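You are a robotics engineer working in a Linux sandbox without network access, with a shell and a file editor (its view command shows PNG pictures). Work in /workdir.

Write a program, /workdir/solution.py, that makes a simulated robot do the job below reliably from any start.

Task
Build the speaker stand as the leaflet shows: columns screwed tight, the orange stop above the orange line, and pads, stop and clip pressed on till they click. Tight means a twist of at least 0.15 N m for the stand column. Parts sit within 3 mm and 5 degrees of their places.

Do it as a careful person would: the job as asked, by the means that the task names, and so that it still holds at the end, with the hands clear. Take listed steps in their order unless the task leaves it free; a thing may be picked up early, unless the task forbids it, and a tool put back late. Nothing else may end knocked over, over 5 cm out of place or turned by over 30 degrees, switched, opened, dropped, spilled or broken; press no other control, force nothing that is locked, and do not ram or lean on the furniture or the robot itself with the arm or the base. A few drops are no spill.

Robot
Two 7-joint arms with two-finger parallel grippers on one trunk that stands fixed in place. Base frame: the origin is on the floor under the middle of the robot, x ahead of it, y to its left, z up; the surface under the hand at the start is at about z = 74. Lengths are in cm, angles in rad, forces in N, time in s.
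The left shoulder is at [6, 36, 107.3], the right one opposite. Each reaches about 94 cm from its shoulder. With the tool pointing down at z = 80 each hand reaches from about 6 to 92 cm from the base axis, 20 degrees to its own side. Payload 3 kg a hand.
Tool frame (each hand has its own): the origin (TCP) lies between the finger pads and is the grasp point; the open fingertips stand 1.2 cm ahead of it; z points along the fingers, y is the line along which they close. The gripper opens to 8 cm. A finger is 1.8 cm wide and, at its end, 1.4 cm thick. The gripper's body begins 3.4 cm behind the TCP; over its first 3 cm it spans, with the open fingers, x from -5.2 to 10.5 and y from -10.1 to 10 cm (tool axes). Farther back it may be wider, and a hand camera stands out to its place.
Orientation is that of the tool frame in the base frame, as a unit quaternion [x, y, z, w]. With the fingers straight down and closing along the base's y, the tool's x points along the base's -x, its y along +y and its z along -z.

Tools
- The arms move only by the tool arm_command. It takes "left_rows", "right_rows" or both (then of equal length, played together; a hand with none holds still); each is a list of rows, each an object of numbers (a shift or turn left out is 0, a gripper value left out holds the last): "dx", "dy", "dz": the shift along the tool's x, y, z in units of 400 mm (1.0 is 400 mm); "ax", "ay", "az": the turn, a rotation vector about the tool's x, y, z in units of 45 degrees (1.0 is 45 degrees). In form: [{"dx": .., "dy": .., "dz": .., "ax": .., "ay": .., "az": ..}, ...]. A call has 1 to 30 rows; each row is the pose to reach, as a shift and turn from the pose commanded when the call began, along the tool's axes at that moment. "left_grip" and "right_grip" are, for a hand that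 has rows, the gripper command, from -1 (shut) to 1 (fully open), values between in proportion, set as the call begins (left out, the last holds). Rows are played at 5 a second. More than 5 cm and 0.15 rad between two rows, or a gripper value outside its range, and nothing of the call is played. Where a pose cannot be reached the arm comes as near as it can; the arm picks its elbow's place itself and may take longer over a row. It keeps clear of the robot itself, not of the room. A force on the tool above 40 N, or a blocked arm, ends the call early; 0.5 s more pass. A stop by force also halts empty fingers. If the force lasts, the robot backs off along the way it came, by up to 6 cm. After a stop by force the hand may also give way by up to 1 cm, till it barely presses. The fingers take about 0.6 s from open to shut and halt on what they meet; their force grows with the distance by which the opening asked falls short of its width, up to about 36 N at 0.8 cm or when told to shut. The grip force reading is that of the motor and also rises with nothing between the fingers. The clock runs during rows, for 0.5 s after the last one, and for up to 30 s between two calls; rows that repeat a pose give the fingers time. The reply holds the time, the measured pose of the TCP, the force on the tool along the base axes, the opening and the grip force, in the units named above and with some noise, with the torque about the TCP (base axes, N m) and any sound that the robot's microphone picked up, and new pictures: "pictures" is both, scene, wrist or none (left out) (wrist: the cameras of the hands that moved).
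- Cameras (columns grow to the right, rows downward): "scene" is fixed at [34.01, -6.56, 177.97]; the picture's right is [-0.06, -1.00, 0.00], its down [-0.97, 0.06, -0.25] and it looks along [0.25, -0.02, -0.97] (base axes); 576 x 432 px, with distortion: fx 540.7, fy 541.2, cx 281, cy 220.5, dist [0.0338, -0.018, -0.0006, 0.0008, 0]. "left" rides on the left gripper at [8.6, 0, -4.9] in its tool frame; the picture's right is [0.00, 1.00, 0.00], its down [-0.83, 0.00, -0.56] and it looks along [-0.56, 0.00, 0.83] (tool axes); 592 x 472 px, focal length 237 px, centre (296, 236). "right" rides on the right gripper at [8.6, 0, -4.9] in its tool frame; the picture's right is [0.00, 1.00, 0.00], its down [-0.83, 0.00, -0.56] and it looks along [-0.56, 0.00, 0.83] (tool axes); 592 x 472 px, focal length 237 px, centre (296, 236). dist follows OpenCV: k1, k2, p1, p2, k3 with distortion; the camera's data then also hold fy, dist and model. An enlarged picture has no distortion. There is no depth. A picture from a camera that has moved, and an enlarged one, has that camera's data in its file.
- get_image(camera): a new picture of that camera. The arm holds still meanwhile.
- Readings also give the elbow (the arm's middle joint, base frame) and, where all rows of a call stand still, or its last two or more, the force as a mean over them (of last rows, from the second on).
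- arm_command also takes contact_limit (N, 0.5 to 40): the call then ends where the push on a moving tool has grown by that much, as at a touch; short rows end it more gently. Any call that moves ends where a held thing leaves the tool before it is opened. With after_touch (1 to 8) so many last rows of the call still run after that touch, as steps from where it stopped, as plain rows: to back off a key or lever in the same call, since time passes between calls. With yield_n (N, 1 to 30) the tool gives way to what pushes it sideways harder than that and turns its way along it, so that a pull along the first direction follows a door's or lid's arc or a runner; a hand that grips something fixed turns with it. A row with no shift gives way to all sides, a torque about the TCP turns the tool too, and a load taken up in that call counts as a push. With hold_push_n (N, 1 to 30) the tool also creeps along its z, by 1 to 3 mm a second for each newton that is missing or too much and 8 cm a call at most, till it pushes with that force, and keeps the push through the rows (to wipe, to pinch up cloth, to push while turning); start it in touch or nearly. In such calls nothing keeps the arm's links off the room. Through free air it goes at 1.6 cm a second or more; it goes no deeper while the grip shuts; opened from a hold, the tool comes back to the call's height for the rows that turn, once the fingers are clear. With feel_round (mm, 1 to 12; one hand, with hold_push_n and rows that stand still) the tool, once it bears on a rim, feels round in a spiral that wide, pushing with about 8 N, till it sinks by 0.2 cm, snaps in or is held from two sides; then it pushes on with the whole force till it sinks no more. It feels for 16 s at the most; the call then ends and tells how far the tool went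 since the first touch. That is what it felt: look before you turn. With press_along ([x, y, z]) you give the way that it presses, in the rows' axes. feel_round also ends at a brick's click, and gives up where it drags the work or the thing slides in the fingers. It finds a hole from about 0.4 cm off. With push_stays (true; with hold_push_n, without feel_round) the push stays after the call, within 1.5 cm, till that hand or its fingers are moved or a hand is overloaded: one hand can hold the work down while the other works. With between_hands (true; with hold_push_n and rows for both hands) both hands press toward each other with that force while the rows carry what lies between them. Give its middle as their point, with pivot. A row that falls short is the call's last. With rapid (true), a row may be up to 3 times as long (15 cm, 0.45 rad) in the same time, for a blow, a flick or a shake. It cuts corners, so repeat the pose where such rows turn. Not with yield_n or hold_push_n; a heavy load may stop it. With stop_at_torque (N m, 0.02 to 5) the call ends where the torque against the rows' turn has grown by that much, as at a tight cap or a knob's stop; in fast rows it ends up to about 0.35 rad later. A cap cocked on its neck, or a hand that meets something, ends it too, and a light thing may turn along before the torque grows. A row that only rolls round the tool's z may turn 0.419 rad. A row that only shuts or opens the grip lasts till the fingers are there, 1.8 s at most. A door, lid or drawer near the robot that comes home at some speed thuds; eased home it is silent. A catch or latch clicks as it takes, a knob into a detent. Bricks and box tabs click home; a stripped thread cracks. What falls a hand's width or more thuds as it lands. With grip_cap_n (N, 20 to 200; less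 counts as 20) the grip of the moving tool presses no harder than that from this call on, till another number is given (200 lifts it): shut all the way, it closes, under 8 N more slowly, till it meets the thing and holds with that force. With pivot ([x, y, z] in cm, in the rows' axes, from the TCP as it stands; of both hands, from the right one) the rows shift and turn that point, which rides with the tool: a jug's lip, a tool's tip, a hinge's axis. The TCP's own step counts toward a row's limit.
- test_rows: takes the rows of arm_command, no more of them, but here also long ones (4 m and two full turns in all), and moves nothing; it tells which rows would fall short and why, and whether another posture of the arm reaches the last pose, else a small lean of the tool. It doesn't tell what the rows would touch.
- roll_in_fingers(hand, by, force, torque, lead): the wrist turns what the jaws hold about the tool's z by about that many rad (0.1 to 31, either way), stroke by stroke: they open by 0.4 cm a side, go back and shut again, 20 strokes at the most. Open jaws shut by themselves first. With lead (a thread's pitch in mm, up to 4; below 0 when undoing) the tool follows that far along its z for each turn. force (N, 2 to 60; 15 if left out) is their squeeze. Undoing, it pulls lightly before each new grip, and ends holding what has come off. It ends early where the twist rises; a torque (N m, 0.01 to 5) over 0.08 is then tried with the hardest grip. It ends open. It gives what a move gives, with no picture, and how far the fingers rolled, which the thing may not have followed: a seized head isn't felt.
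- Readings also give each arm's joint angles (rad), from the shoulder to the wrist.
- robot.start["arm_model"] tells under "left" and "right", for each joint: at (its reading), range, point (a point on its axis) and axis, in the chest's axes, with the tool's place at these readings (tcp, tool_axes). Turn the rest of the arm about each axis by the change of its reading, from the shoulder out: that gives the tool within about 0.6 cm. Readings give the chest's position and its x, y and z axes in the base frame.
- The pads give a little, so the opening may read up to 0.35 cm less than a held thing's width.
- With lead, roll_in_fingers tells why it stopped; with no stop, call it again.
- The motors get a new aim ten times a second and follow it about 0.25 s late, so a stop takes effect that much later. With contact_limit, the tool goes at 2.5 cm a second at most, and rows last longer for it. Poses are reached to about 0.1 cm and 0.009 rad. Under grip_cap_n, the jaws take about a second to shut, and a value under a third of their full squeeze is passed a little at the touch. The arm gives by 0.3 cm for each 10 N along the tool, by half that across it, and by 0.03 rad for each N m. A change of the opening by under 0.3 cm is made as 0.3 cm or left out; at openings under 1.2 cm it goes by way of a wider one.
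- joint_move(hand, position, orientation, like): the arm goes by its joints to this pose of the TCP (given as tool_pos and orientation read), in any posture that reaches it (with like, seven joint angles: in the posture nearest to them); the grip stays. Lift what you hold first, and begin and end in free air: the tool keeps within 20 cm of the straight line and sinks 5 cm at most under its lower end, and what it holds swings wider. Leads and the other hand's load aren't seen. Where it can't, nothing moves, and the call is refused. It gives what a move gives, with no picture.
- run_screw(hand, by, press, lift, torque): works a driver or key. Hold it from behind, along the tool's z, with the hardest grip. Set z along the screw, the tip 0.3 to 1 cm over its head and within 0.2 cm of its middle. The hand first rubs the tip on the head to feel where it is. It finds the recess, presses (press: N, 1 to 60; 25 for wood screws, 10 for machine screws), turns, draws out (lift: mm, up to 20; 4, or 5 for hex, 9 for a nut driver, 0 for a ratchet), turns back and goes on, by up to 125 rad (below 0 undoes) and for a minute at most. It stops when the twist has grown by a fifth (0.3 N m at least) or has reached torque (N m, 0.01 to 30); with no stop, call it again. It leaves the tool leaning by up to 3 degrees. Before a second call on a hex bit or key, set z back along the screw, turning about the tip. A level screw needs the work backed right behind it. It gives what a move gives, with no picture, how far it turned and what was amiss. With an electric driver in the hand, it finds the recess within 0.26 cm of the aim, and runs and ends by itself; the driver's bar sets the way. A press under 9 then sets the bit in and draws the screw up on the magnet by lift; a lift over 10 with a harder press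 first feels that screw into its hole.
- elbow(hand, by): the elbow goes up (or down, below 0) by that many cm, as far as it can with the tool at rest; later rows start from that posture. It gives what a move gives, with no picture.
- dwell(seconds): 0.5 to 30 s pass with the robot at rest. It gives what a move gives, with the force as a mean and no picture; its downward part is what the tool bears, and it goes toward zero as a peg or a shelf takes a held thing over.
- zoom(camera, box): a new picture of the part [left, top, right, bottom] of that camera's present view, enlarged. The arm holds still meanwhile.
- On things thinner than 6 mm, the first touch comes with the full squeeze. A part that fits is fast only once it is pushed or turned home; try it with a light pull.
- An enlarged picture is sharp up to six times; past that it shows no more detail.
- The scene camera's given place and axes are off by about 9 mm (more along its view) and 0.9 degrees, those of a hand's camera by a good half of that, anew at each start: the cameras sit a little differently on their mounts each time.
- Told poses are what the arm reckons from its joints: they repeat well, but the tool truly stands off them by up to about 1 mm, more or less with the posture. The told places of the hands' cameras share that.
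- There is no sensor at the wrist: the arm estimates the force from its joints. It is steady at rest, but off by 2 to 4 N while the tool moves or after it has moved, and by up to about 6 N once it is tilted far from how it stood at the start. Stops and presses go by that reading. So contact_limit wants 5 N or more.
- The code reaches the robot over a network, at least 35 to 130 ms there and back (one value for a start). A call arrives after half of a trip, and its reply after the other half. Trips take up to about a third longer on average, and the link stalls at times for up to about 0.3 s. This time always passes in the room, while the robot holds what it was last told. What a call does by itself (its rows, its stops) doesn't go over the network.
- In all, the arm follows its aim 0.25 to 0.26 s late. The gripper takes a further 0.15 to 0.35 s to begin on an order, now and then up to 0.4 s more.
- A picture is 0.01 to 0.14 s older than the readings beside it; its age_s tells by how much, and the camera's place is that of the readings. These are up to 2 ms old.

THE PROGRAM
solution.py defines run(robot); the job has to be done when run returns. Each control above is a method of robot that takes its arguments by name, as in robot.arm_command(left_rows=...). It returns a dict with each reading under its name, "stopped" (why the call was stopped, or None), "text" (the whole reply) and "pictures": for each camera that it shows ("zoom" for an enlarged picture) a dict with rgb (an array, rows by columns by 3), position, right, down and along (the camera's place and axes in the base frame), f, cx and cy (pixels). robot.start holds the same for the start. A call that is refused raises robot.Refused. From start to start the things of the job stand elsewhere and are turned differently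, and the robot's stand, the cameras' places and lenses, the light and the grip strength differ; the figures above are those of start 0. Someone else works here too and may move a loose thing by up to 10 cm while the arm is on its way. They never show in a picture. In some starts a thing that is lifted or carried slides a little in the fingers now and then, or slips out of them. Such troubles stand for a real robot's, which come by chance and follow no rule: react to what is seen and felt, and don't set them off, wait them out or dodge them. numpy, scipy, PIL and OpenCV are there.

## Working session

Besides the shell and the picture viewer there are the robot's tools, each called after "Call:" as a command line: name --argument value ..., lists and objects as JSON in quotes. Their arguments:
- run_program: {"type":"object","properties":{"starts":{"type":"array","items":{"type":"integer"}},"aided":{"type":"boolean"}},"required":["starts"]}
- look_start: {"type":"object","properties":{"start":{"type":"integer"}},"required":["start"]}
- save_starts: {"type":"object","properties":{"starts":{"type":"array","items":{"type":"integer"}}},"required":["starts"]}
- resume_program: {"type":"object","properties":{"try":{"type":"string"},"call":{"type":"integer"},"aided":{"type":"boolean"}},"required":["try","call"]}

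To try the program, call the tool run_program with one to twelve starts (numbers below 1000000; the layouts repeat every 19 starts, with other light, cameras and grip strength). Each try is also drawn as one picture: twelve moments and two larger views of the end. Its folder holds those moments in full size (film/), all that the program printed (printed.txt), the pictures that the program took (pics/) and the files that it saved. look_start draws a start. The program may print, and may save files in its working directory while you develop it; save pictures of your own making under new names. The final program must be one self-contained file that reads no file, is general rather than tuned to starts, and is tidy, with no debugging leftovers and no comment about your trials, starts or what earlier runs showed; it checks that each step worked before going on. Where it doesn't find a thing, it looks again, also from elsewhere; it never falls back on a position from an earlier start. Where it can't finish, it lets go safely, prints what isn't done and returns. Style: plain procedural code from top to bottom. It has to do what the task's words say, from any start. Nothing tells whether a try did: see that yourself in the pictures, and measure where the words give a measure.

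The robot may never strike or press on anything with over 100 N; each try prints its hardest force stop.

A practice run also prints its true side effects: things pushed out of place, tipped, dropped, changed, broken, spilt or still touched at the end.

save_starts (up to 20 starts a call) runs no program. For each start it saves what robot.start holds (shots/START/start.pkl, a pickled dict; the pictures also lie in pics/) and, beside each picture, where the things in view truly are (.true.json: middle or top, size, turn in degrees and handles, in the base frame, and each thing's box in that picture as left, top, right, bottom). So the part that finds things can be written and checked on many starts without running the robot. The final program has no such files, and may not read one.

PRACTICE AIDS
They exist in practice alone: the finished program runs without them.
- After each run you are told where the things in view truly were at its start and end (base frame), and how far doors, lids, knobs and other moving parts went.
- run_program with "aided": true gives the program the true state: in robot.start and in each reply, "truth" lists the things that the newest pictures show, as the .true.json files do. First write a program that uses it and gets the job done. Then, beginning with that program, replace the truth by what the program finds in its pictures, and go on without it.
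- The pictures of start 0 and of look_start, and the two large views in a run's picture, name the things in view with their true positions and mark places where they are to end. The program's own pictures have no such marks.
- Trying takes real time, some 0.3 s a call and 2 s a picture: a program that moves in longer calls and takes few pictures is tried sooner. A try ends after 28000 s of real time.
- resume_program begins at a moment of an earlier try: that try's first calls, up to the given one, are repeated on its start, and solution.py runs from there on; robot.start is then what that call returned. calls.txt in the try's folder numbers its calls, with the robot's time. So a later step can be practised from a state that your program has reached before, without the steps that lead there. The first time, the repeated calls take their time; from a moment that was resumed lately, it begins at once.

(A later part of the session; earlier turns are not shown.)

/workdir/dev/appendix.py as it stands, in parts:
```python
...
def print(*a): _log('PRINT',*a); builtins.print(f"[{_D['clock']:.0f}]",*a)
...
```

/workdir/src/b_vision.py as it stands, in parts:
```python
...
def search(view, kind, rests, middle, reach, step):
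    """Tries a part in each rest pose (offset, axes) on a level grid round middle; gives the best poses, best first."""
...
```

```bash
cd /workdir; cat src/c_world.py src/e_look.py; cat dev/appendix.py; cat dev/plan.py; cat dev/ed.py
```

```text
# ---------------------------------------------------------------- recognising things

THINGS = []
FOUND = {'plate': 0.4, 'frame': 0.4, 'column': 0.5, 'ring': 0.5, 'pad': 0.5, 'stop': 0.5, 'clip': 0.5,
         'column tray': 0.35, 'frame tray': 0.35, 'leaflet': 0.3, 'basket': 0.3}


def known(*kinds):
    return [thing for thing in THINGS if thing['kind'] in kinds]


def all_but(*things):
    return [thing for thing in THINGS if not any(thing is left_out for left_out in things)]


def seat_place(base, seat):
    return base['place'] + base['axes'] @ seat


def middle_of(thing):
    return thing['place'] + thing['axes'][:, 2] * SIZES.get(thing['kind'], (0, 0, 0))[2] / 2


def points_of(thing):
    return thing['place'] + CREASES[thing['kind']][:, :3] @ thing['axes'].T


def gaps(points, things):
    """How near the points come to the table and to each solid of the things (below 0: how deep they are in it)."""
    found = [points[:, 2].min() - TABLE]
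    for thing in things:
        local = (points - thing['place']) @ thing['axes']
        low, high = local.min(0), local.max(0)
        for role, is_round, middle, half in SHAPES[thing['kind']]:
            if role == SOLID and (np.maximum(low - middle, middle - high) - half).max() < 3:
                out = np.abs(local - middle)
                out = np.stack([np.hypot(out[:, 0], out[:, 1]), out[:, 2]], 1) - half[1:] if is_round else out - half
                found.append((np.linalg.norm(np.maximum(out, 0), axis=1) + np.minimum(out.max(1), 0)).min())
    return np.array(found)


def levels_at(place):
    """The heights of the level faces on which a small part could lie at this place."""
    levels, covered = [], False
    for kind, half, rise in (('plate', (8.7, 10), 0), ('column tray', (13, 15), 0.4), ('frame tray', (13, 15), 0.4),
                             ('frame', (8.5, 10), 0.6)):
        thing = known(kind)[0]
        if (np.abs((place - thing['place']) @ thing['axes'])[:2] < half).all():
            levels.append(thing['place'][2] + rise)
            covered |= kind != 'frame'
    return levels if covered else [TABLE] + levels


def resting(kind, axes):
    """The offset of a small part's place from the point of a level under its middle, when it touches that level."""
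    return Z * (np.abs(axes[2]) @ SIZES[kind]) / 2 - axes[:, 2] * SIZES[kind][2] / 2


def rests_of(kind, toppled):
    """The ways a thing may stand or lie, as (offset from the point of the level under its middle, axes)."""
    def turned(first, last, step, tip=np.eye(3)):
        return [turn(Z * np.radians(angle)) @ tip for angle in np.arange(first, last, step)]

    if kind not in SIZES:
        every = {'plate': turned(0, 360, 3), 'frame': turned(0, 180, 3), 'basket': turned(-102, -77, 3),
                 'leaflet': turned(-108, -71, 3, turn(-0.49 * X))}.get(kind, turned(-106, -73, 2))
        return [(0 * Z, axes) for axes in every]
    step, last = {'clip': 12, 'stop': 6, 'column': 5}.get(kind, 15), 1 if kind in ROUND else 180
    every = turned(0, last, step)
    if toppled or kind == 'clip':
        every += turned(0, 360, step, turn(X * np.pi / 2))
    if toppled and kind in CLICKING:
        every += turned(0, last, step, turn(X * np.pi))
    if toppled and kind == 'clip':
        every += turned(0, 360, step, turn(Y * np.pi / 2))
    return [(resting(kind, axes), axes) for axes in every]


def tinted(view, kind):
    """Where the picture has the colour of this kind of part."""
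    red, green, blue = np.moveaxis(cv2.blur(view['image'], (3, 3)), 2, 0)
    warm, yellow = red - green, green - blue
    return {'ring': (warm < -0.17) & (yellow < -0.2), 'stop': warm > 0.33,
            'pad': (warm > 0.14) & (warm < 0.4) & (yellow > 0.18),
            'column': (np.abs(warm) < 0.16) & (yellow > -0.15) & (yellow < 0.3),
            'clip': (np.abs(warm) < 0.12) & (yellow > -0.12) & (yellow < 0.2) & (green > 4)
            }[kind].astype(np.float32)


def recognise(view, kind, rests, middle, reach, least=0.0, rise=0.1):
    """The thing that fits the picture best within reach of middle; its 'share' tells how well."""
    small = kind in SIZES
    play = [0.5, 0.5, 0.3, 0.03, 0.03, 0.1] if kind == 'frame' else [0.5, 0.5, rise, 0.01, 0.01, 0.1]
    best = dict(kind=kind, place=middle, axes=np.eye(3), share=0.0)
    for score, place, axes in search(view, kind, rests, middle, reach, 0.2 if small or reach < 3 else 0.45)[:3]:
        if score > least:
            place, axes, share = fit(view, kind, place, axes, play, 0.3 if small else 0.6)
            if share > best['share']:
                best.update(place=place, axes=axes, share=share)
    return best


def recheck(view, thing, reach=1.5, rise=0.1):
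    """Recognises a thing near the pose that it is thought to have."""
    angles = (0,) if thing['kind'] in ROUND else (0, -0.15, 0.15) if thing['kind'] in SIZES else (0, -0.04, 0.04)
    return recognise(view, thing['kind'], [(0 * Z, turn(Z * angle) @ thing['axes']) for angle in angles],
                     thing['place'], reach, rise=rise)


def distinctness(view, thing, colour):
    """From 0 to 1, how well a small part has its own colour and stands out from what is round it."""
    pixels, depth = project(view, points_of(thing))
    body = cv2.fillConvexPoly(np.zeros(colour.shape, np.uint8), cv2.convexHull(pixels.astype(np.int32)), 1)
    away = cv2.distanceTransform(1 - body, cv2.DIST_L2, 3) * depth.mean() / view['f']
    around = view['image'][(away > 0.2) & (away < 0.8)] - np.median(view['image'][body > 0], axis=0)
    differs = (np.linalg.norm(around - around.mean(1, keepdims=True) * 0.6, axis=1) > 0.07).mean()
    return min(1, 2 * colour[body > 0].mean()) * np.clip((differs - 0.4) / 0.4, 0, 1)


def scan(view, kind, middle, reach, toppled):
    """Whatever in the picture looks like a thing of this kind within reach of middle."""
    rests = rests_of(kind, toppled)
    if kind not in SIZES:
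        levels = {'plate': [1.4], 'frame': [1.7, 10] if toppled else [1.7]}.get(kind, [0])
        return [recognise(view, kind, rests, np.r_[middle[:2], TABLE + level], reach) for level in levels]
    colour, found = tinted(view, kind), []
    dy, dx = np.gradient(cv2.GaussianBlur(view['image'], (0, 0), 1.2), axis=(0, 1))
    busy = np.float32(np.sqrt((dx * dx + dy * dy).sum(2)) > 0.03) * cv2.dilate(colour, np.ones((3, 3)))
    patch = lattice(*[np.linspace(-2, 2, 17)] * 2, 1)[None]
    for shift in lattice(*[np.arange(-reach, reach + 1, 3)] * 2, 0):
        for level in levels_at(middle + shift):
            spot = np.r_[(middle + shift)[:2], level]
            pixels = project(view, spot + patch)[0]
            if unhidden(view, spot + Z) and sample(colour, pixels).mean() > 0.06 and sample(busy, pixels).mean() > 0.04:
                standing = [(offset + Z * (kind == 'column' and axes[2, 2] > 0.5), axes) for offset, axes in rests]
                found.append(recognise(view, kind, standing, spot, 2.3, 0.2))
    return [dict(thing, share=thing['share'] * distinctness(view, thing, colour)) for thing in found
            if thing['share'] > 0.3 and gaps(middle_of(thing)[None], known('plate', 'frame')).min() > -0.45]


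# ---------------------------------------------------------------- looking

def view_of(arm, picture):
    """A picture with the camera's pose as the robot tells it."""
    screens = known('plate', 'frame', 'leaflet', 'basket')
    return dict(eye=np.array(picture['position'], float), f=picture['f'], tool=(arm['place'], arm['axes']),
                axes=np.array([picture['right'], picture['down'], picture['along']], float),
                centre=np.array([picture['cx'], picture['cy']]) - 0.5, opening=arm['opening'],
                image=np.log(picture['rgb'].astype(np.float32) + 25),
                screens=[thing for thing in screens if thing['seen']] + [arm['load']] * bool(arm['load']) + [other(arm)])


def trimmed(view, trim):
    """The view with its camera shifted and turned on its mount by trim."""
    axes = view['tool'][1]
    return dict(view, eye=view['eye'] + axes @ trim[:3], axes=view['axes'] @ turn(axes @ trim[3:6]).T)


def foresee(arm, place, axes):
    """The geometry of the whole view that the arm's camera has at a pose of the tool."""
    first = trimmed(arm['first view'], arm['trim'])
    change = axes @ first['tool'][1].T
    return dict(first, eye=place + change @ (first['eye'] - first['tool'][0]), axes=first['axes'] @ change.T,
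                tool=(place, axes), opening=arm['opening'])


def photograph(arm, points):
    """A new picture of the arm's camera, enlarged to show these points."""
    whole = foresee(arm, arm['place'], arm['axes'])
    size = np.array(whole['image'].shape[1::-1], float)
    pixels = np.clip(project(whole, points)[0], 0, size)
    low, high = pixels.min(0), pixels.max(0)
    half = size * np.clip(1.15 * ((high - low) / size).max(), 0.17, 1) / 2
    centre = np.clip((low + high) / 2, half, size - half)
    corners = np.r_[centre - half, centre + half].round().astype(int).tolist()
    return view_of(arm, arm['robot'].zoom(camera=arm['name'], box=corners)['pictures']['zoom'])


def look(arm, points, margin=0.0):
    points = np.vstack([points + margin * (a * X + b * Y) for a, b in CORNERS])
    return trimmed(photograph(arm, points), arm['trim'])


def go_to_look(arms, target, height, side=0.0, tilt=0.2):
    """Brings one of the arms to where its camera sees target from that height, from about that side; gives the arm."""
    area, options = target + lattice(*[np.linspace(-0.45, 0.45, 5) * height] * 2, 0), []
    for arm in arms:
        outward = unit((target - arm['shoulder']) * [1, 1, 0])
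        for angle, lower, back in lattice(wrap(YAWS), (0, 0.25, 0.5), (0, 5, 10, 15)):
            axes = down(heading(outward) - arm['side'] * (side + angle), tilt - lower)
            view = foresee(arm, np.zeros(3), axes)
            ray = view['axes'][2] - 0.15 * view['axes'][1]
            place = target + ray * height / ray[2] - view['eye'] - back * outward
            cost = effort(arm, place, axes, 8, THINGS) + 4 * abs(angle) + 14 * lower + 0.4 * back
            if cost < np.inf:
                cost += 20 * np.mean(~unhidden(dict(foresee(arm, place, axes), opening=8), area))
                options.append((cost + 0.1 * abs(target[1] - 20 * arm['side']), arm, place, axes))
    arm, place, axes = cheapest(options, 'look there')
    park(other(arm))
    if np.linalg.norm(arm['place'] - place) > 3 or np.trace(arm['axes'].T @ axes) < 2.98:
        travel(arm, place, axes)
    if arm['opening'] < 7:
        set_fingers(arm, 8)
    return arm


def face_frame(arm, frame):
    """Turns the frame's axes so that its pegs are where the picture shows them; tells whether that was plain."""
    ways, shares = (frame['axes'], frame['axes'] @ turn(Z * np.pi)), []
    for axes in ways:
        view = look(arm, points_of(dict(frame, kind='pegs', axes=axes)), 1.5)
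        shares.append(fit(view, 'pegs', frame['place'], axes, [0.1, 0.1, 0.05, 0.002, 0.002, 0.005], 0.2)[2])
    frame['axes'] = ways[np.argmax(shares)]
    return max(shares) > 0.25 and 0 < min(shares) < 0.6 * max(shares)


def find(kind, middles, reach, arms=ARMS, toppled=False):
    """Looks round these places, from one side after another, till every thing of this kind has been seen."""
    for side, tilt in ((0, 0.15 if kind in ENTRY else -0.1), (1.6, 0.3), (-0.9, 0.1)):
        for middle in middles:
            missing = [thing for thing in known(kind) if not thing['seen']]
            if not missing:
                return
            target = np.r_[middle[:2], TABLE + 1]
            try:
                arm = go_to_look(arms, target, 33, side, tilt)
            except RuntimeError as trouble:
                print(trouble)
                continue
            view = look(arm, target[None], reach + (2 if kind in SIZES else 12))
            found = scan(view, kind, target, reach, toppled)
            found += [recheck(view, thing, rise=0.3) for thing in missing if toppled and abs(thing['axes'][2]).max() > 0.99]
            for thing in sorted(found, key=lambda thing: -thing['share']):
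                fresh = all(np.linalg.norm(middle_of(thing) - middle_of(seen)) > (2.6 if seen['kind'] == kind else 1.2)
                            for seen in known(*SIZES) if seen['seen'] and kind in SIZES)
                if missing and thing['share'] > FOUND[kind] and fresh and (kind != 'frame' or face_frame(arm, thing)):
                    missing.pop(0).update(thing, seen=True)


def locate(arm, thing, rise=0.1):
    """Corrects a thing's pose from a close look and tells by how much; raises if it is not there any more."""
    found = recheck(look(arm, points_of(thing), 1.5), thing, rise=rise)
    if found['share'] < 0.8 * FOUND[thing['kind']]:
        thing['seen'] = False
        raise RuntimeError(f"the {thing['kind']} is not where it was")
    moved = np.linalg.norm(found['place'] - thing['place'])
    thing.update(found)
    return moved


def note_load(arm, part):
    arm.update(load=part, offset=(part['place'] - arm['place']) @ arm['axes'], lie=arm['axes'].T @ part['axes'])


def locate_load(arm):
    """Measures how the held part lies in the fingers."""
    part = arm['load']
    view = look(arm, points_of(part), 0.6)
    tries = [fit(view, part['kind'], part['place'] + arm['axes'][:, 2] * slid, part['axes'],
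                 [0.15, 0.08, 0.25, 0.015, 0.04, 0.015], 0.3, arm['axes']) for slid in (0, 0.4, -0.4, 0.8)]
    place, axes, share = max(zip((0.05, 0, 0, 0), tries), key=lambda entry: entry[0] + entry[1][2])[1]
    if share < 0.3:
        raise RuntimeError(f"the {part['kind']} lies badly in the fingers")
    part.update(place=place, axes=axes)
    note_load(arm, part)


def calibrate(arm, plate):
    """Finds how the camera sits on its mount, and the plate's pose, from views of the plate from several sides."""
    views = []
    for side, tilt, height in ((0, 0.0, 28), (-1.1, 0.1, 20), (0, 0.6, 23), (0.3, -0.15, 17), (1.2, 0.1, 20), (2.4, 0.3, 24)):
        go_to_look([arm], plate['place'], height, side, tilt)
        views.append(photograph(arm, plate['place'] + lattice((-14, 14), (-14, 14), 0)))
    marks = CREASES['plate'][CREASES['plate'][:, 2] == 0][::7, :3]

    def misses(guess):
        errors = [guess[:3] / 0.6, guess[3:6] / 0.01, [(guess[8] - TABLE - 1.4) / 0.02]]
        for view, shown, pixels, depth in sightings:
            expected = project(trimmed(view, guess), guess[6:9] + shown @ turn(Z * guess[9]).T)[0]
            errors.append(((expected - pixels) * depth[:, None] / view['f']).ravel() / 0.1)
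        return np.concatenate(errors)

    guess = np.r_[np.zeros(6), plate['place'], heading(plate['axes'][:, 0])]
    for reach in (2.5, 0.6, 0.3):
        sightings = []
        rests = [(Z * z * reach, turn(Z * (guess[9] + angle))) for angle in (-0.03, 0, 0.03) for z in (-0.4, 0, 0.4)]
        for view in views:
            seen = trimmed(view, guess)
            tries = [fit(seen, 'plate', place, axes, [1, 1, 1, 0.02, 0.02, 0.05])
                     for _, place, axes in search(seen, 'plate', rests, guess[6:9], reach, 0.25)[:3]]
            place, axes, share = max(tries, key=lambda entry: entry[2], default=(0, 0, 0))
            if share > FOUND['plate']:
                shown = marks[unhidden(seen, place + marks @ axes.T)]
                sightings.append((view, shown, *project(seen, place + shown @ axes.T)))
        guess = least_squares(misses, guess, loss='soft_l1').x
    if len(sightings) < 5 or np.sqrt(np.mean(misses(guess)[7:] ** 2)) > 0.6:
        plate['seen'] = False
        raise RuntimeError('the views of the plate do not agree')
    arm['trim'] = guess[:6]
    plate.update(place=guess[6:9], axes=turn(Z * guess[9]))


# ================= development appendix
import builtins, pickle, time, traceback
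_F=open('out.txt','w'); _D=dict(clock=0,truth=[],n=0,views=[],t0=time.time(),calls=0)
_NAMES={'stand base plate':'plate','top frame':'frame','stand column':'column','damper ring':'ring','cork pad':'pad','front stop':'stop','cable clip':'clip'}
_MID={'plate':-0.3,'frame':0.7,'column':4.25,'ring':0.7,'pad':0.7,'stop':1.3,'clip':1.4}
def _log(*a): builtins.print(f"{_D['clock']:6.1f} #{_D['calls']}",*a,file=_F,flush=True)
def print(*a): _log('PRINT',*a); builtins.print(f"[{_D['clock']:.0f}]",*a)
def _r(v,n=2): return np.round(v,n).tolist()
def _err(t):
    ts=[x for x in _D['truth'] if _NAMES.get(x['name'])==t['kind']]
    if not ts: return ''
    c=t['place']+t['axes'][:,2]*_MID[t['kind']]; x=min(ts,key=lambda x:np.linalg.norm(c-x['centre']))
    y='' if t['kind'] in ROUND else f" dyaw {np.degrees(wrap(heading(t['axes'][:,0])-np.radians(x['yaw']),np.pi if t['kind'] in SIZES else 2*np.pi)):.1f}"
    return f"err {_r(c-x['centre'])}{y} tilt {np.degrees(np.arccos(min(1,t['axes'][2,2]))):.1f}/{x['tilt']}"
def _yt(axes): return f"yaw {np.degrees(wrap(heading(axes[:,1])-np.pi/2)):.0f} tilt {np.arctan2(axes[2,0],-axes[2,2]):.2f}"
class _Robot:
    def __init__(s,r): s.r=r; s.start=r.start; s.Refused=r.Refused
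    def __getattr__(s,name):
        def f(**k):
            r=getattr(s.r,name)(**k); _D['clock']=r.get('clock',_D['clock']); _D['calls']+=1
            if name=='zoom': _D['truth']=r.get('truth',[]); _D['rgb']=r['pictures']['zoom']['rgb']; return r
            h=k.get('hand') or ('left' if 'left_rows' in k else 'right')
            ex=[l.split('; the comm')[0].split('hand): ')[-1][:150] for l in r['text'].split('\n') if not l.startswith(('left_','right_','chest','clock')) and 'joints allow' not in l]
            opt={a:b for a,b in k.items() if not a.endswith('_rows') and a not in('press_along','hand')}
            _log('      .',h[0],len(k.get(h+'_rows',[])),opt or '',r[h+'_tool_pos'],_yt(Rotation.from_quat(r[h+'_orientation']).as_matrix()),'F',r[h+'_contact_force'],'o',r[h+'_opening'],ex or '')
            return r
        return f
def _wrap(name,after=None,before=None):
    f=globals()[name]
    def g(*a,**k):
        if before: before(*a,**k)
        try: r=f(*a,**k)
        except Exception:
            if after and name in('locate','locate_load'): after(None,*a,**k)
            raise
        if after: after(r,*a,**k)
        return r
    globals()[name]=g
def _keep(view,tag,things):
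    v={k:x for k,x in view.items() if k not in('image','screens')}
    v.update(jpg=cv2.imencode('.jpg',_D['rgb'],[1,95])[1],tag=tag,clock=_D['clock'],truth=_D['truth'],screens=[{k:t[k] for k in('kind','place','axes')} for t in view['screens']],
             things=[{k:t.get(k) for k in('kind','place','axes','share')} for t in things],shapes={k:SHAPES[k] for k in('plate','frame')},world=[dict(t) for t in THINGS])
    _D['views'].append(v); return len(_D['views'])-1
def _look(r,*a,**k): _D['view']=r
_wrap('look',_look)
def _recheck(r,view,t,*a,**k): _log('   see',t['kind'],f"v{_keep(view,'see',[r,t])} share {r['share']:.2f} moved {_r(r['place']-t['place'])}",_err(r))
_wrap('recheck',_recheck)
def _scan(r,view,kind,middle,reach,toppled):
    top=[]
    for t in sorted(r,key=lambda t:-t['share']):
        if t['share']>0.2 and all(np.linalg.norm(middle_of(t)-middle_of(o))>1 for o in top): top.append(t)
    top=top[:6 if kind in ROUND else 3]
    _log('  scan',kind,f"v{_keep(view,'scan',top)} n={len(r)}",' | '.join(f"{t['share']:.2f} {_r(t['place'],1)} {_err(t)}" for t in top))
    _D['views'][-1]['args']=(kind,middle,reach,toppled)
_wrap('scan',_scan)
def _fit(r,view,kind,place,axes,*a,**k):
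    _D.setdefault('fits',[]).append(r[2])
    if kind=='pegs': _log('   pegs',f"v{_keep(view,'pegs',[dict(kind=kind,place=r[0],axes=r[1],share=r[2])])} {r[2]:.2f}")
_wrap('fit',_fit)
def _load0(arm): _D['prior']=dict(arm['load'])
def _load(r,arm):
    t=arm['load']; _log('   held',t['kind'],f"v{_keep(_D['view'],'held',[t,_D['prior']])} shares {_r(_D['fits'][-4:])} moved {_r((t['place']-_D['prior']['place'])@arm['axes'])} offset {_r(arm['offset'])}",_err(t))
_wrap('locate_load',_load,_load0)
def _cal(r,arm,plate): _log('CAL',arm['name'],_r(arm['trim'][:3]),_r(np.degrees(arm['trim'][3:])),_err(plate))
_wrap('calibrate',_cal)
_wrap('mount',lambda r,kind,base,seat:_log('DONE',kind),lambda kind,base,seat:_log('MOUNT',kind,_r(seat_place(base,seat),1),f"real {time.time()-_D['t0']:.0f} cpu {time.process_time():.0f}"))
def _cheap(r,options,what):
    if what.startswith(('take','press','turn','hold')): _log('  plan',what,f"{min(o[0] for o in options):.1f}",*([r[0]['name'],_r(r[1]['place'],1),_yt(r[1]['axes']@r[2]@r[3][1]),'->',_yt(r[5]@r[3][1]),'w',r[3][2]] if what.startswith('take') else []))
_wrap('cheapest',_cheap)
def _eng(r,part,base,seat):
    o=(part['place']-base['place'])@base['axes']-seat
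    if np.linalg.norm(o)<3: _log('   seat',part['kind'],_r(o),f"tilt {np.degrees(np.arccos(min(1,(base['axes'].T@part['axes'])[2,2]))):.1f}",r==np.inf and 'OFF' or '')
_wrap('height_in_seat',_eng)
_run=run
def run(robot):
    try: _run(_Robot(robot))
    except BaseException: print(traceback.format_exc())
    finally: pickle.dump(_D['views'],open('views.pkl','wb')); _log('END',f"real {time.time()-_D['t0']:.0f} cpu {time.process_time():.0f}")
"""planner dry run on the true layouts"""
import sys; sys.path.insert(0,'/workdir/dev')
from off import alltrue
import ol, numpy as np
from ol import *
N={'stand base plate':'plate','top frame':'frame','stand column':'column','damper ring':'ring','cork pad':'pad','front stop':'stop','cable clip':'clip'}
MID={'plate':-0.3,'frame':0.7,'column':4.25,'ring':0.7,'pad':0.7,'stop':1.3,'clip':1.4}
import pickle; LEAF=pickle.load(open('/workdir/dev/leaf.pkl','rb'))
def setup(s):
    for k,sh in BARE_SHAPES.items(): reshape(k,sh)
    THINGS[:]=[]; SHUNNED.clear()
    for t in alltrue(s):
        k=N[t['name']]; A=turn(Z*np.radians(t['yaw']))
        if t['tilt']>80: A=A@turn(X*np.pi/2)
        THINGS.append(dict(kind=k,place=np.array(t['centre'])-A[:,2]*MID[k],axes=A,seen=True,fast=False))
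    st=known('stop')[0]; A=turn(Z*(wrap(heading(st['axes'][:,0])+np.pi/2,np.pi)-np.pi/2)); T=st['place']-A@[-5.1,11.3,0.4]
    THINGS.append(dict(kind='frame tray',place=T,axes=A,seen=True))
    THINGS.append(dict(kind='basket',place=T+[23.5,-27.5,0],axes=turn(-Z*np.pi/2),seen=True))
    c=sorted([c['place'] for c in known('column')],key=lambda p:-p[1]); A=turn(Z*heading(c[-1]-c[0]))
    THINGS.append(dict(kind='column tray',place=np.mean(c,0)-A@[0,9.6,1.4],axes=A,seen=True))
    THINGS.append(dict(kind='leaflet',place=LEAF[s][0],axes=LEAF[s][1],seen=True))
    ARMS[:]=[dict(kind='hand',name=n,side=s,load=None,place=np.array([40.,50*s,100]),axes=down(0),opening=8,shoulder=np.array([6,36*s,107.3])) for n,s in (('left',1),('right',-1))]
out=[]
_ch=ol.cheapest
def ch(options,what):
    r=_ch(options,what)
    if what.startswith('take'): out.append(f"[{min(o[0] for o in options):.0f} {r[0]['name'][0]} {yt(r[1]['axes']@r[2]@r[3][1]).replace('yaw ','').replace(' tilt ','/')}>{yt(r[5]@r[3][1]).replace('yaw ','').replace(' tilt ','/')}")
    return r
ol.cheapest=ch
def pick(arm,part,spin,at,grip,width): arm['load']=part; arm['g']=at,grip,width; part['axes']=part['axes']@spin
def set_down(arm,place,axes):
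    if len(out)>7: raise LookupError
    p=arm['load']; arm['load']=None; k=p['kind']; lev=place-resting(k,axes)
    up=np.argmax(np.abs(axes[2])); v=axes[:,up]*np.sign(axes[2,up]); r=np.cross(v,Z); A=turn(unit(r)*np.arcsin(min(1,np.linalg.norm(r))))@axes
    p.update(place=lev+resting(k,A),axes=A); out.append(f" down{np.round(lev-known('plate')[0]['place'],0)[:2]}]")
def insert(arm,base,seat,spin):
    p=arm['load']; arm['load']=None; p.update(place=seat_place(base,seat),axes=base['axes']@spin); STEP['fast']=True
    if base['kind']=='frame':
        g=best_guard(guards_for(other(arm),base,seat),arm,p['place']+p['axes']@arm['g'][0],p['axes']@arm['g'][1]); out.append(f" w{arm['g'][2]:.0f} G{g[0]:.0f} "+yt(g[2]).replace('yaw ','').replace(' tilt ','/'))
    out.append(']')
ol.pick,ol.set_down,ol.insert=pick,set_down,insert
ol.locate=lambda *a,**k:0; ol.find_missing=lambda *a:0; ol.recover=lambda:0
def pr(*a):
    out.append(' !'+str(a[0])[14:])
    if sum(o.startswith(' !') for o in out)>1: raise LookupError
ol.print=pr
kinds=sys.argv[1].split(',')
for s in map(int,sys.argv[2:]):
    setup(s); plate,frame=known('plate')[0],known('frame')[0]
    steps = ([('clip', plate, CLIP_SEAT)] + [('column', plate, i) for i in INSERTS] + [('ring', plate, i + 7 * Z) for i in INSERTS] + [('frame', plate, FRAME_SEAT)] + [('pad', frame, stud) for stud in STUDS] + [('stop', frame, STOP_SEAT)])
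    order = [kind for kind, _, _ in steps]
    steps.sort(key=lambda step: (order.index(step[0]), -np.linalg.norm(seat_place(plate, step[2]) - ARMS[0]['shoulder'])))
    last=None; line=''
    for kind,base,seat in steps:
        out.clear(); t=time.time()
        if kind in kinds:
            try: mount(kind,base,seat)
            except (LookupError,Unfinished): out.append('FAILED')
            if kind!=last: line+=f'\n{s} {kind} '
            line+=''.join(out)+f"{time.time()-t:.0f}s "; last=kind
            if 'FAILED' not in out: continue
        p=known(kind)[0]
        if kind=='frame': p.update(place=seat_place(base,seat),axes=base['axes'])
        else:
            THINGS[:]=all_but(p); reshape(base['kind'], SHAPES[base['kind']] + [(a,b,m+seat,h) for a,b,m,h in SHAPES[kind]])
    print(line.strip('\n'),flush=True)
import glob
def rep(old,new,count=1):
    hits=[f for f in sorted(glob.glob('/workdir/src/*.py')) if old in open(f).read()]
    assert len(hits)==1 and (count==0 or open(hits[0]).read().count(old)==count),(hits,old[:70])
    s=open(hits[0]).read(); open(hits[0],'w').write(s.replace(old,new))
def func(name,new):
    import re
    hits=[f for f in sorted(glob.glob('/workdir/src/*.py')) if f'\ndef {name}(' in open(f).read()]
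    assert len(hits)==1,(name,hits)
    s=open(hits[0]).read(); i=s.index(f'\ndef {name}(')+1; m=re.search(r'\n\n\n(?=\S)',s[i:]); j=i+m.start() if m else len(s.rstrip('\n'))
    open(hits[0],'w').write(s[:i]+new.strip('\n')+s[j:] if new.strip() else s[:i]+s[j:].lstrip('\n'))
```

```bash
cd /workdir; grep -n "def fingertip_poses" -A 60 old/v4/f_work.py | head -120; cat dev/x1.py; ls runs | tail -8
```

```text
21:def fingertip_poses(arm, point, tilts):
22-    """The poses in which the shut fingers can touch a point from above, as (cost, place, axes)."""
23-    options = []
24-    for axes in (down(yaw, tilt) for yaw in YAWS for tilt in tilts):
25-        place = point - axes @ [0.6 * np.sign(-axes[2, 0].round(2)), 0, 1.2]
26-        options.append((effort(arm, place + 0.7 * Z, axes, 0, THINGS), place, axes))
27-    return [option for option in options if option[0] < np.inf]
28-
29-
30-def guards_for(arm, base, seat):
31-    """The poses in which this arm can keep the frame from tipping under a push at the seat; None on the plate."""
32-    if base['kind'] != 'frame':
33-        return None
34-    x = 6.6 * np.sign(base['axes'][1, 0]) * arm['side']
35-    points = [seat_place(base, np.array([x, -y * np.sign(seat[1]), 0.6])) for y in (0, 2.6)]
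36-    return [(cost, place, axes, bulk_of(arm, place, axes)) for point in points
37-            for cost, place, axes in fingertip_poses(arm, point, (-0.5, -0.25, 0.25, 0.5))]
38-
39-
40-def best_guard(guards, arm, place, axes):
41-    """The guard (cost, place, axes) that best leaves room for this arm to work at a pose."""
42-    if not guards:
43-        return (0 if guards is None else np.inf), None, None
44-    own = np.vstack([bulk_of(arm, place + height * Z, axes) for height in (0, 4)])
45-    balls = np.array([guard[3] for guard in guards])[:, :, None]
46-    room = (np.linalg.norm(balls[..., :3] - own[:, :3], axis=3) - balls[..., 3] - own[:, 3]).min((1, 2))
47-    costs = [guard[0] for guard in guards] + np.where(room > 1.5, np.maximum(5 - room, 0) ** 2, np.inf)
48-    return costs.min(), *guards[costs.argmin()][1:3]
49-
50-
51-def ways_to_carry(arm, parts, goals, most_tilt, guards=None):
52-    """For each grip, the cheapest way for this arm to take one of the parts to one of the goals (place, axes, cost)."""
53-    kind, ways = parts[0]['kind'], []
54-    spins = [turn(Z * angle) for angle in (YAWS if kind in ROUND else (0,) if kind == 'frame' else (0, np.pi))]
55-    for at, grip, width, cost in grips_of(kind):
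56-        def cost_at(place, axes, part, guards=None):
57-            pose = place + axes @ at, axes @ grip
58-            return effort(arm, *pose, min(width + SPARE_OPENING, 8), all_but(part)) + best_guard(guards, arm, *pose)[0]
59-
60-        take = min(((cost_at(part['place'], part['axes'] @ spin, part), part, spin)
61-                    for part in parts for spin in spins), key=lambda option: option[0])
62-        if take[0] < np.inf:
63-            puts = [(extra + cost_at(place, axes @ spin, take[1], guards), place, axes @ spin)
64-                    for place, axes, extra in goals for spin in spins if -(axes @ spin @ grip)[2, 2] > np.cos(most_tilt)]
65-            put = min(puts, key=lambda option: option[0], default=(np.inf, None, None))
66-            ways.append((cost + take[0] + put[0], arm, take[1], take[2], (at, grip, width), put[1], put[2]))
67-    return ways
68-
69-
70-def pick(arm, part, spin, at, grip, width):
71-    """Takes a part with this grip, once two looks in a row agree on where it lies, and lifts it."""
72-    part['axes'] = part['axes'] @ spin
73-    park(other(arm))
74-    for attempt in range(5):
75-        travel(arm, part['place'] + part['axes'] @ at + 6 * Z, part['axes'] @ grip)
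76-        if attempt == 0:
77-            set_fingers(arm, width + SPARE_OPENING)
78-        if locate(arm, part) < 0.15 and attempt:
79-            break
80-    place, axes = part['place'] + part['axes'] @ at, part['axes'] @ grip
81-    if effort(arm, place + 0.1 * Z, axes, min(width + SPARE_OPENING - 0.2, 8), all_but(part)) == np.inf:
def run(robot):
    robot=_R(robot); boot(robot); L,R=ARMS; rng=np.random.default_rng(2)
    slide(L,L['place']+12*Z+30*Y,L['axes'])
    T=truth(robot)
    def one(roll,tilt,force=12):
        nonlocal T
        robot.hits=[]
        f=[t for t in T if t['name']=='top frame'][0]; A=turn(Z*np.radians(f['yaw']))
        p=np.r_[f['centre'][:2],84.4]+A@[-6.7,rng.uniform(-1,1),0]+np.r_[rng.normal(0,0.08,2),0]
        yaw=rng.uniform(20,80)
        axes=down(np.radians(yaw),tilt)@turn(X*roll); place=p-axes@[0.95*np.sign(-axes[2,0].round(2)),1.0*np.sign(-axes[2,1].round(2)),1.2]
        slide(R,np.r_[R['place'][:2],88],R['axes']); slide(R,np.r_[place[:2],88],axes)
        slide(R,place+0.6*Z,axes); slide(R,place-0.4*Z,axes,0.15,contact_limit=6)
        z=R['place'][2]-place[2]
        d=-R['axes'][2]*force*0.03/40; r=play(R,[dict(dx=d[0]*k,dy=d[1]*k,dz=d[2]*k) for k in (0.33,0.66,1,1,1,1)])
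        Fs=[]
        for _ in range(3):
            r=play(L,[{}]); Fs.append(r['right_contact_force'][2])
        z2=R['place'][2]-place[2]
        slide(R,R['place']+0.8*Z,axes,0.1); o=R['opening']
        if o>0.1: set_fingers(R,0)
        a=state(T); T=truth(robot); b=state(T)
        mv=np.linalg.norm(np.subtract(a['plate'][0][0],b['plate'][0][0])) if a['plate'] and b['plate'] else -1
        say('H',roll,tilt,round(yaw),'| z',round(z,2),round(z2,2),'F',np.median(Fs).round(1),'sd',np.std(Fs).round(1),'o',o,'hits',robot.hits,'mv',round(mv,2))
    for k in range(25):
        for c in [(0.1,-0.25),(-0.1,-0.25),(0.11,-0.4),(0.2,-0.25)]: one(*c)
    for k in range(30): one(0,-0.25)
015_start3
015_start8
016_start1
017_start1
018_start1
019_start1
020_start1
021_start1
```

```bash
cd /workdir; grep -h "see frame" runs/015_*/out.txt | awk '$0 ~ /err/' | python3 -c "
import sys,re,numpy as np
E=[]
for l in sys.stdin:
    m=re.search(r'err \[(.*?)\].*tilt ([\d.]+)/([\d.]+)',l)
    E.append([float(x) for x in m.group(1).split(',')]+[float(m.group(2)),float(m.group(3))])
E=np.array(E); print(len(E),E.mean(0).round(2),E.std(0).round(2),np.abs(E).max(0))
"; grep -h "see plate" runs/015_*/out.txt | awk '$0 ~ /err/' | python3 -c "
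import sys,re,numpy as np
E=[]
for l in sys.stdin:
    m=re.search(r'err \[(.*?)\].*tilt ([\d.]+)/([\d.]+)',l)
    E.append([float(x) for x in m.group(1).split(',')]+[float(m.group(2)),float(m.group(3))])
E=np.array(E); print(len(E),E.mean(0).round(2),E.std(0).round(2),np.abs(E).max(0))
"; grep -h "^H\| H " runs/021_start1/out.txt | head -30; grep -h " H " runs/020_start1/out.txt | head -40
```

```text
119 [-0.02 -0.02 -0.    0.24  0.03] [0.09 0.12 0.04 0.3  0.26] [0.22 0.3  0.1  2.4  2.  ]
299 [-0.01 -0.01 -0.02  0.19  0.  ] [0.08 0.1  0.04 0.13 0.  ] [0.23 0.25 0.21 1.2  0.  ]
H 0.1 -0.25 26 | z 0.05 0.01 F 11.8 sd 0.0 o 0.0 hits [] mv 0.0
H -0.1 -0.25 23 | z 0.0 -0.05 F 21.5 sd 0.0 o 0.0 hits [] mv 0.0
H 0.11 -0.4 29 | z 0.04 0.03 F 11.7 sd 0.0 o 0.0 hits [] mv 0.0
H 0.2 -0.25 58 | z 0.02 -0.1 F 32.0 sd 1.7 o 0.0 hits [112, 49] mv 0.0
H 0.1 -0.25 31 | z -0.03 -0.04 F 21.8 sd 0.0 o 0.0 hits [48] mv 0.0
H -0.1 -0.25 67 | z 0.04 0.0 F 15.4 sd 0.0 o 0.0 hits [] mv 0.0
H 0.11 -0.4 62 | z 0.01 -0.01 F 14.7 sd 0.1 o 0.0 hits [] mv 0.0
H 0.2 -0.25 73 | z 0.07 0.03 F 26.5 sd 0.0 o 0.0 hits [] mv 0.0
H 0.1 -0.25 44 | z 0.01 -0.06 F 28.4 sd 0.1 o 0.0 hits [68] mv 0.0
H -0.1 -0.25 46 | z 0.03 -0.01 F 14.2 sd 0.0 o 0.0 hits [] mv 0.0
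H 0.11 -0.4 50 | z 0.04 -0.01 F 20.9 sd 0.1 o 0.0 hits [] mv 0.0
H 0.2 -0.25 33 | z 0.09 0.07 F 10.3 sd 0.0 o 0.0 hits [] mv 0.0
H 0.1 -0.25 47 | z 0.01 -0.01 F 11.6 sd 0.0 o 0.0 hits [41] mv 0.0
H -0.1 -0.25 78 | z 0.05 0.0 F 13.0 sd 0.0 o 0.0 hits [] mv 0.0
H 0.11 -0.4 32 | z 0.0 -0.04 F 21.7 sd 0.0 o 0.0 hits [] mv 0.0
H 0.2 -0.25 21 | z 0.08 0.06 F 12.8 sd 0.1 o 0.0 hits [] mv 0.0
H 0.1 -0.25 49 | z 0.03 -0.05 F 23.8 sd 0.1 o 0.0 hits [44] mv 0.0
H -0.1 -0.25 65 | z 0.04 0.0 F 16.7 sd 0.0 o 0.0 hits [] mv 0.0
H 0.11 -0.4 78 | z 0.01 -0.02 F 14.1 sd 0.0 o 0.0 hits [] mv 0.0
H 0.2 -0.25 23 | z 0.1 0.08 F 10.5 sd 0.1 o 0.0 hits [] mv 0.0
H 0.1 -0.25 21 | z 0.04 0.02 F 9.1 sd 0.0 o 0.0 hits [] mv 0.0
H -0.1 -0.25 27 | z 0.03 -0.02 F 27.5 sd 0.1 o 0.0 hits [] mv 0.0
H 0.11 -0.4 39 | z 0.01 -0.02 F 15.9 sd 0.0 o 0.0 hits [] mv 0.0
H 0.2 -0.25 51 | z 0.09 0.05 F 20.0 sd 0.0 o 0.0 hits [] mv 0.0
H 0.1 -0.25 46 | z 0.03 0.0 F 13.1 sd 0.1 o 0.0 hits [] mv 0.0
H -0.1 -0.25 75 | z 0.04 0.0 F 17.7 sd 0.0 o 0.0 hits [] mv 0.0
H 0.11 -0.4 54 | z 0.02 -0.01 F 9.7 sd 0.7 o 0.0 hits [43] mv 0.0
H 0.2 -0.25 47 | z 0.05 0.02 F 15.7 sd 0.0 o 0.0 hits [] mv 0.0
H 0.1 -0.25 68 | z 0.04 -0.01 F 22.4 sd 0.1 o 0.0 hits [] mv 0.0
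H -0.1 -0.25 25 | z 0.02 -0.01 F 13.1 sd 0.0 o 0.0 hits [] mv 0.0
```

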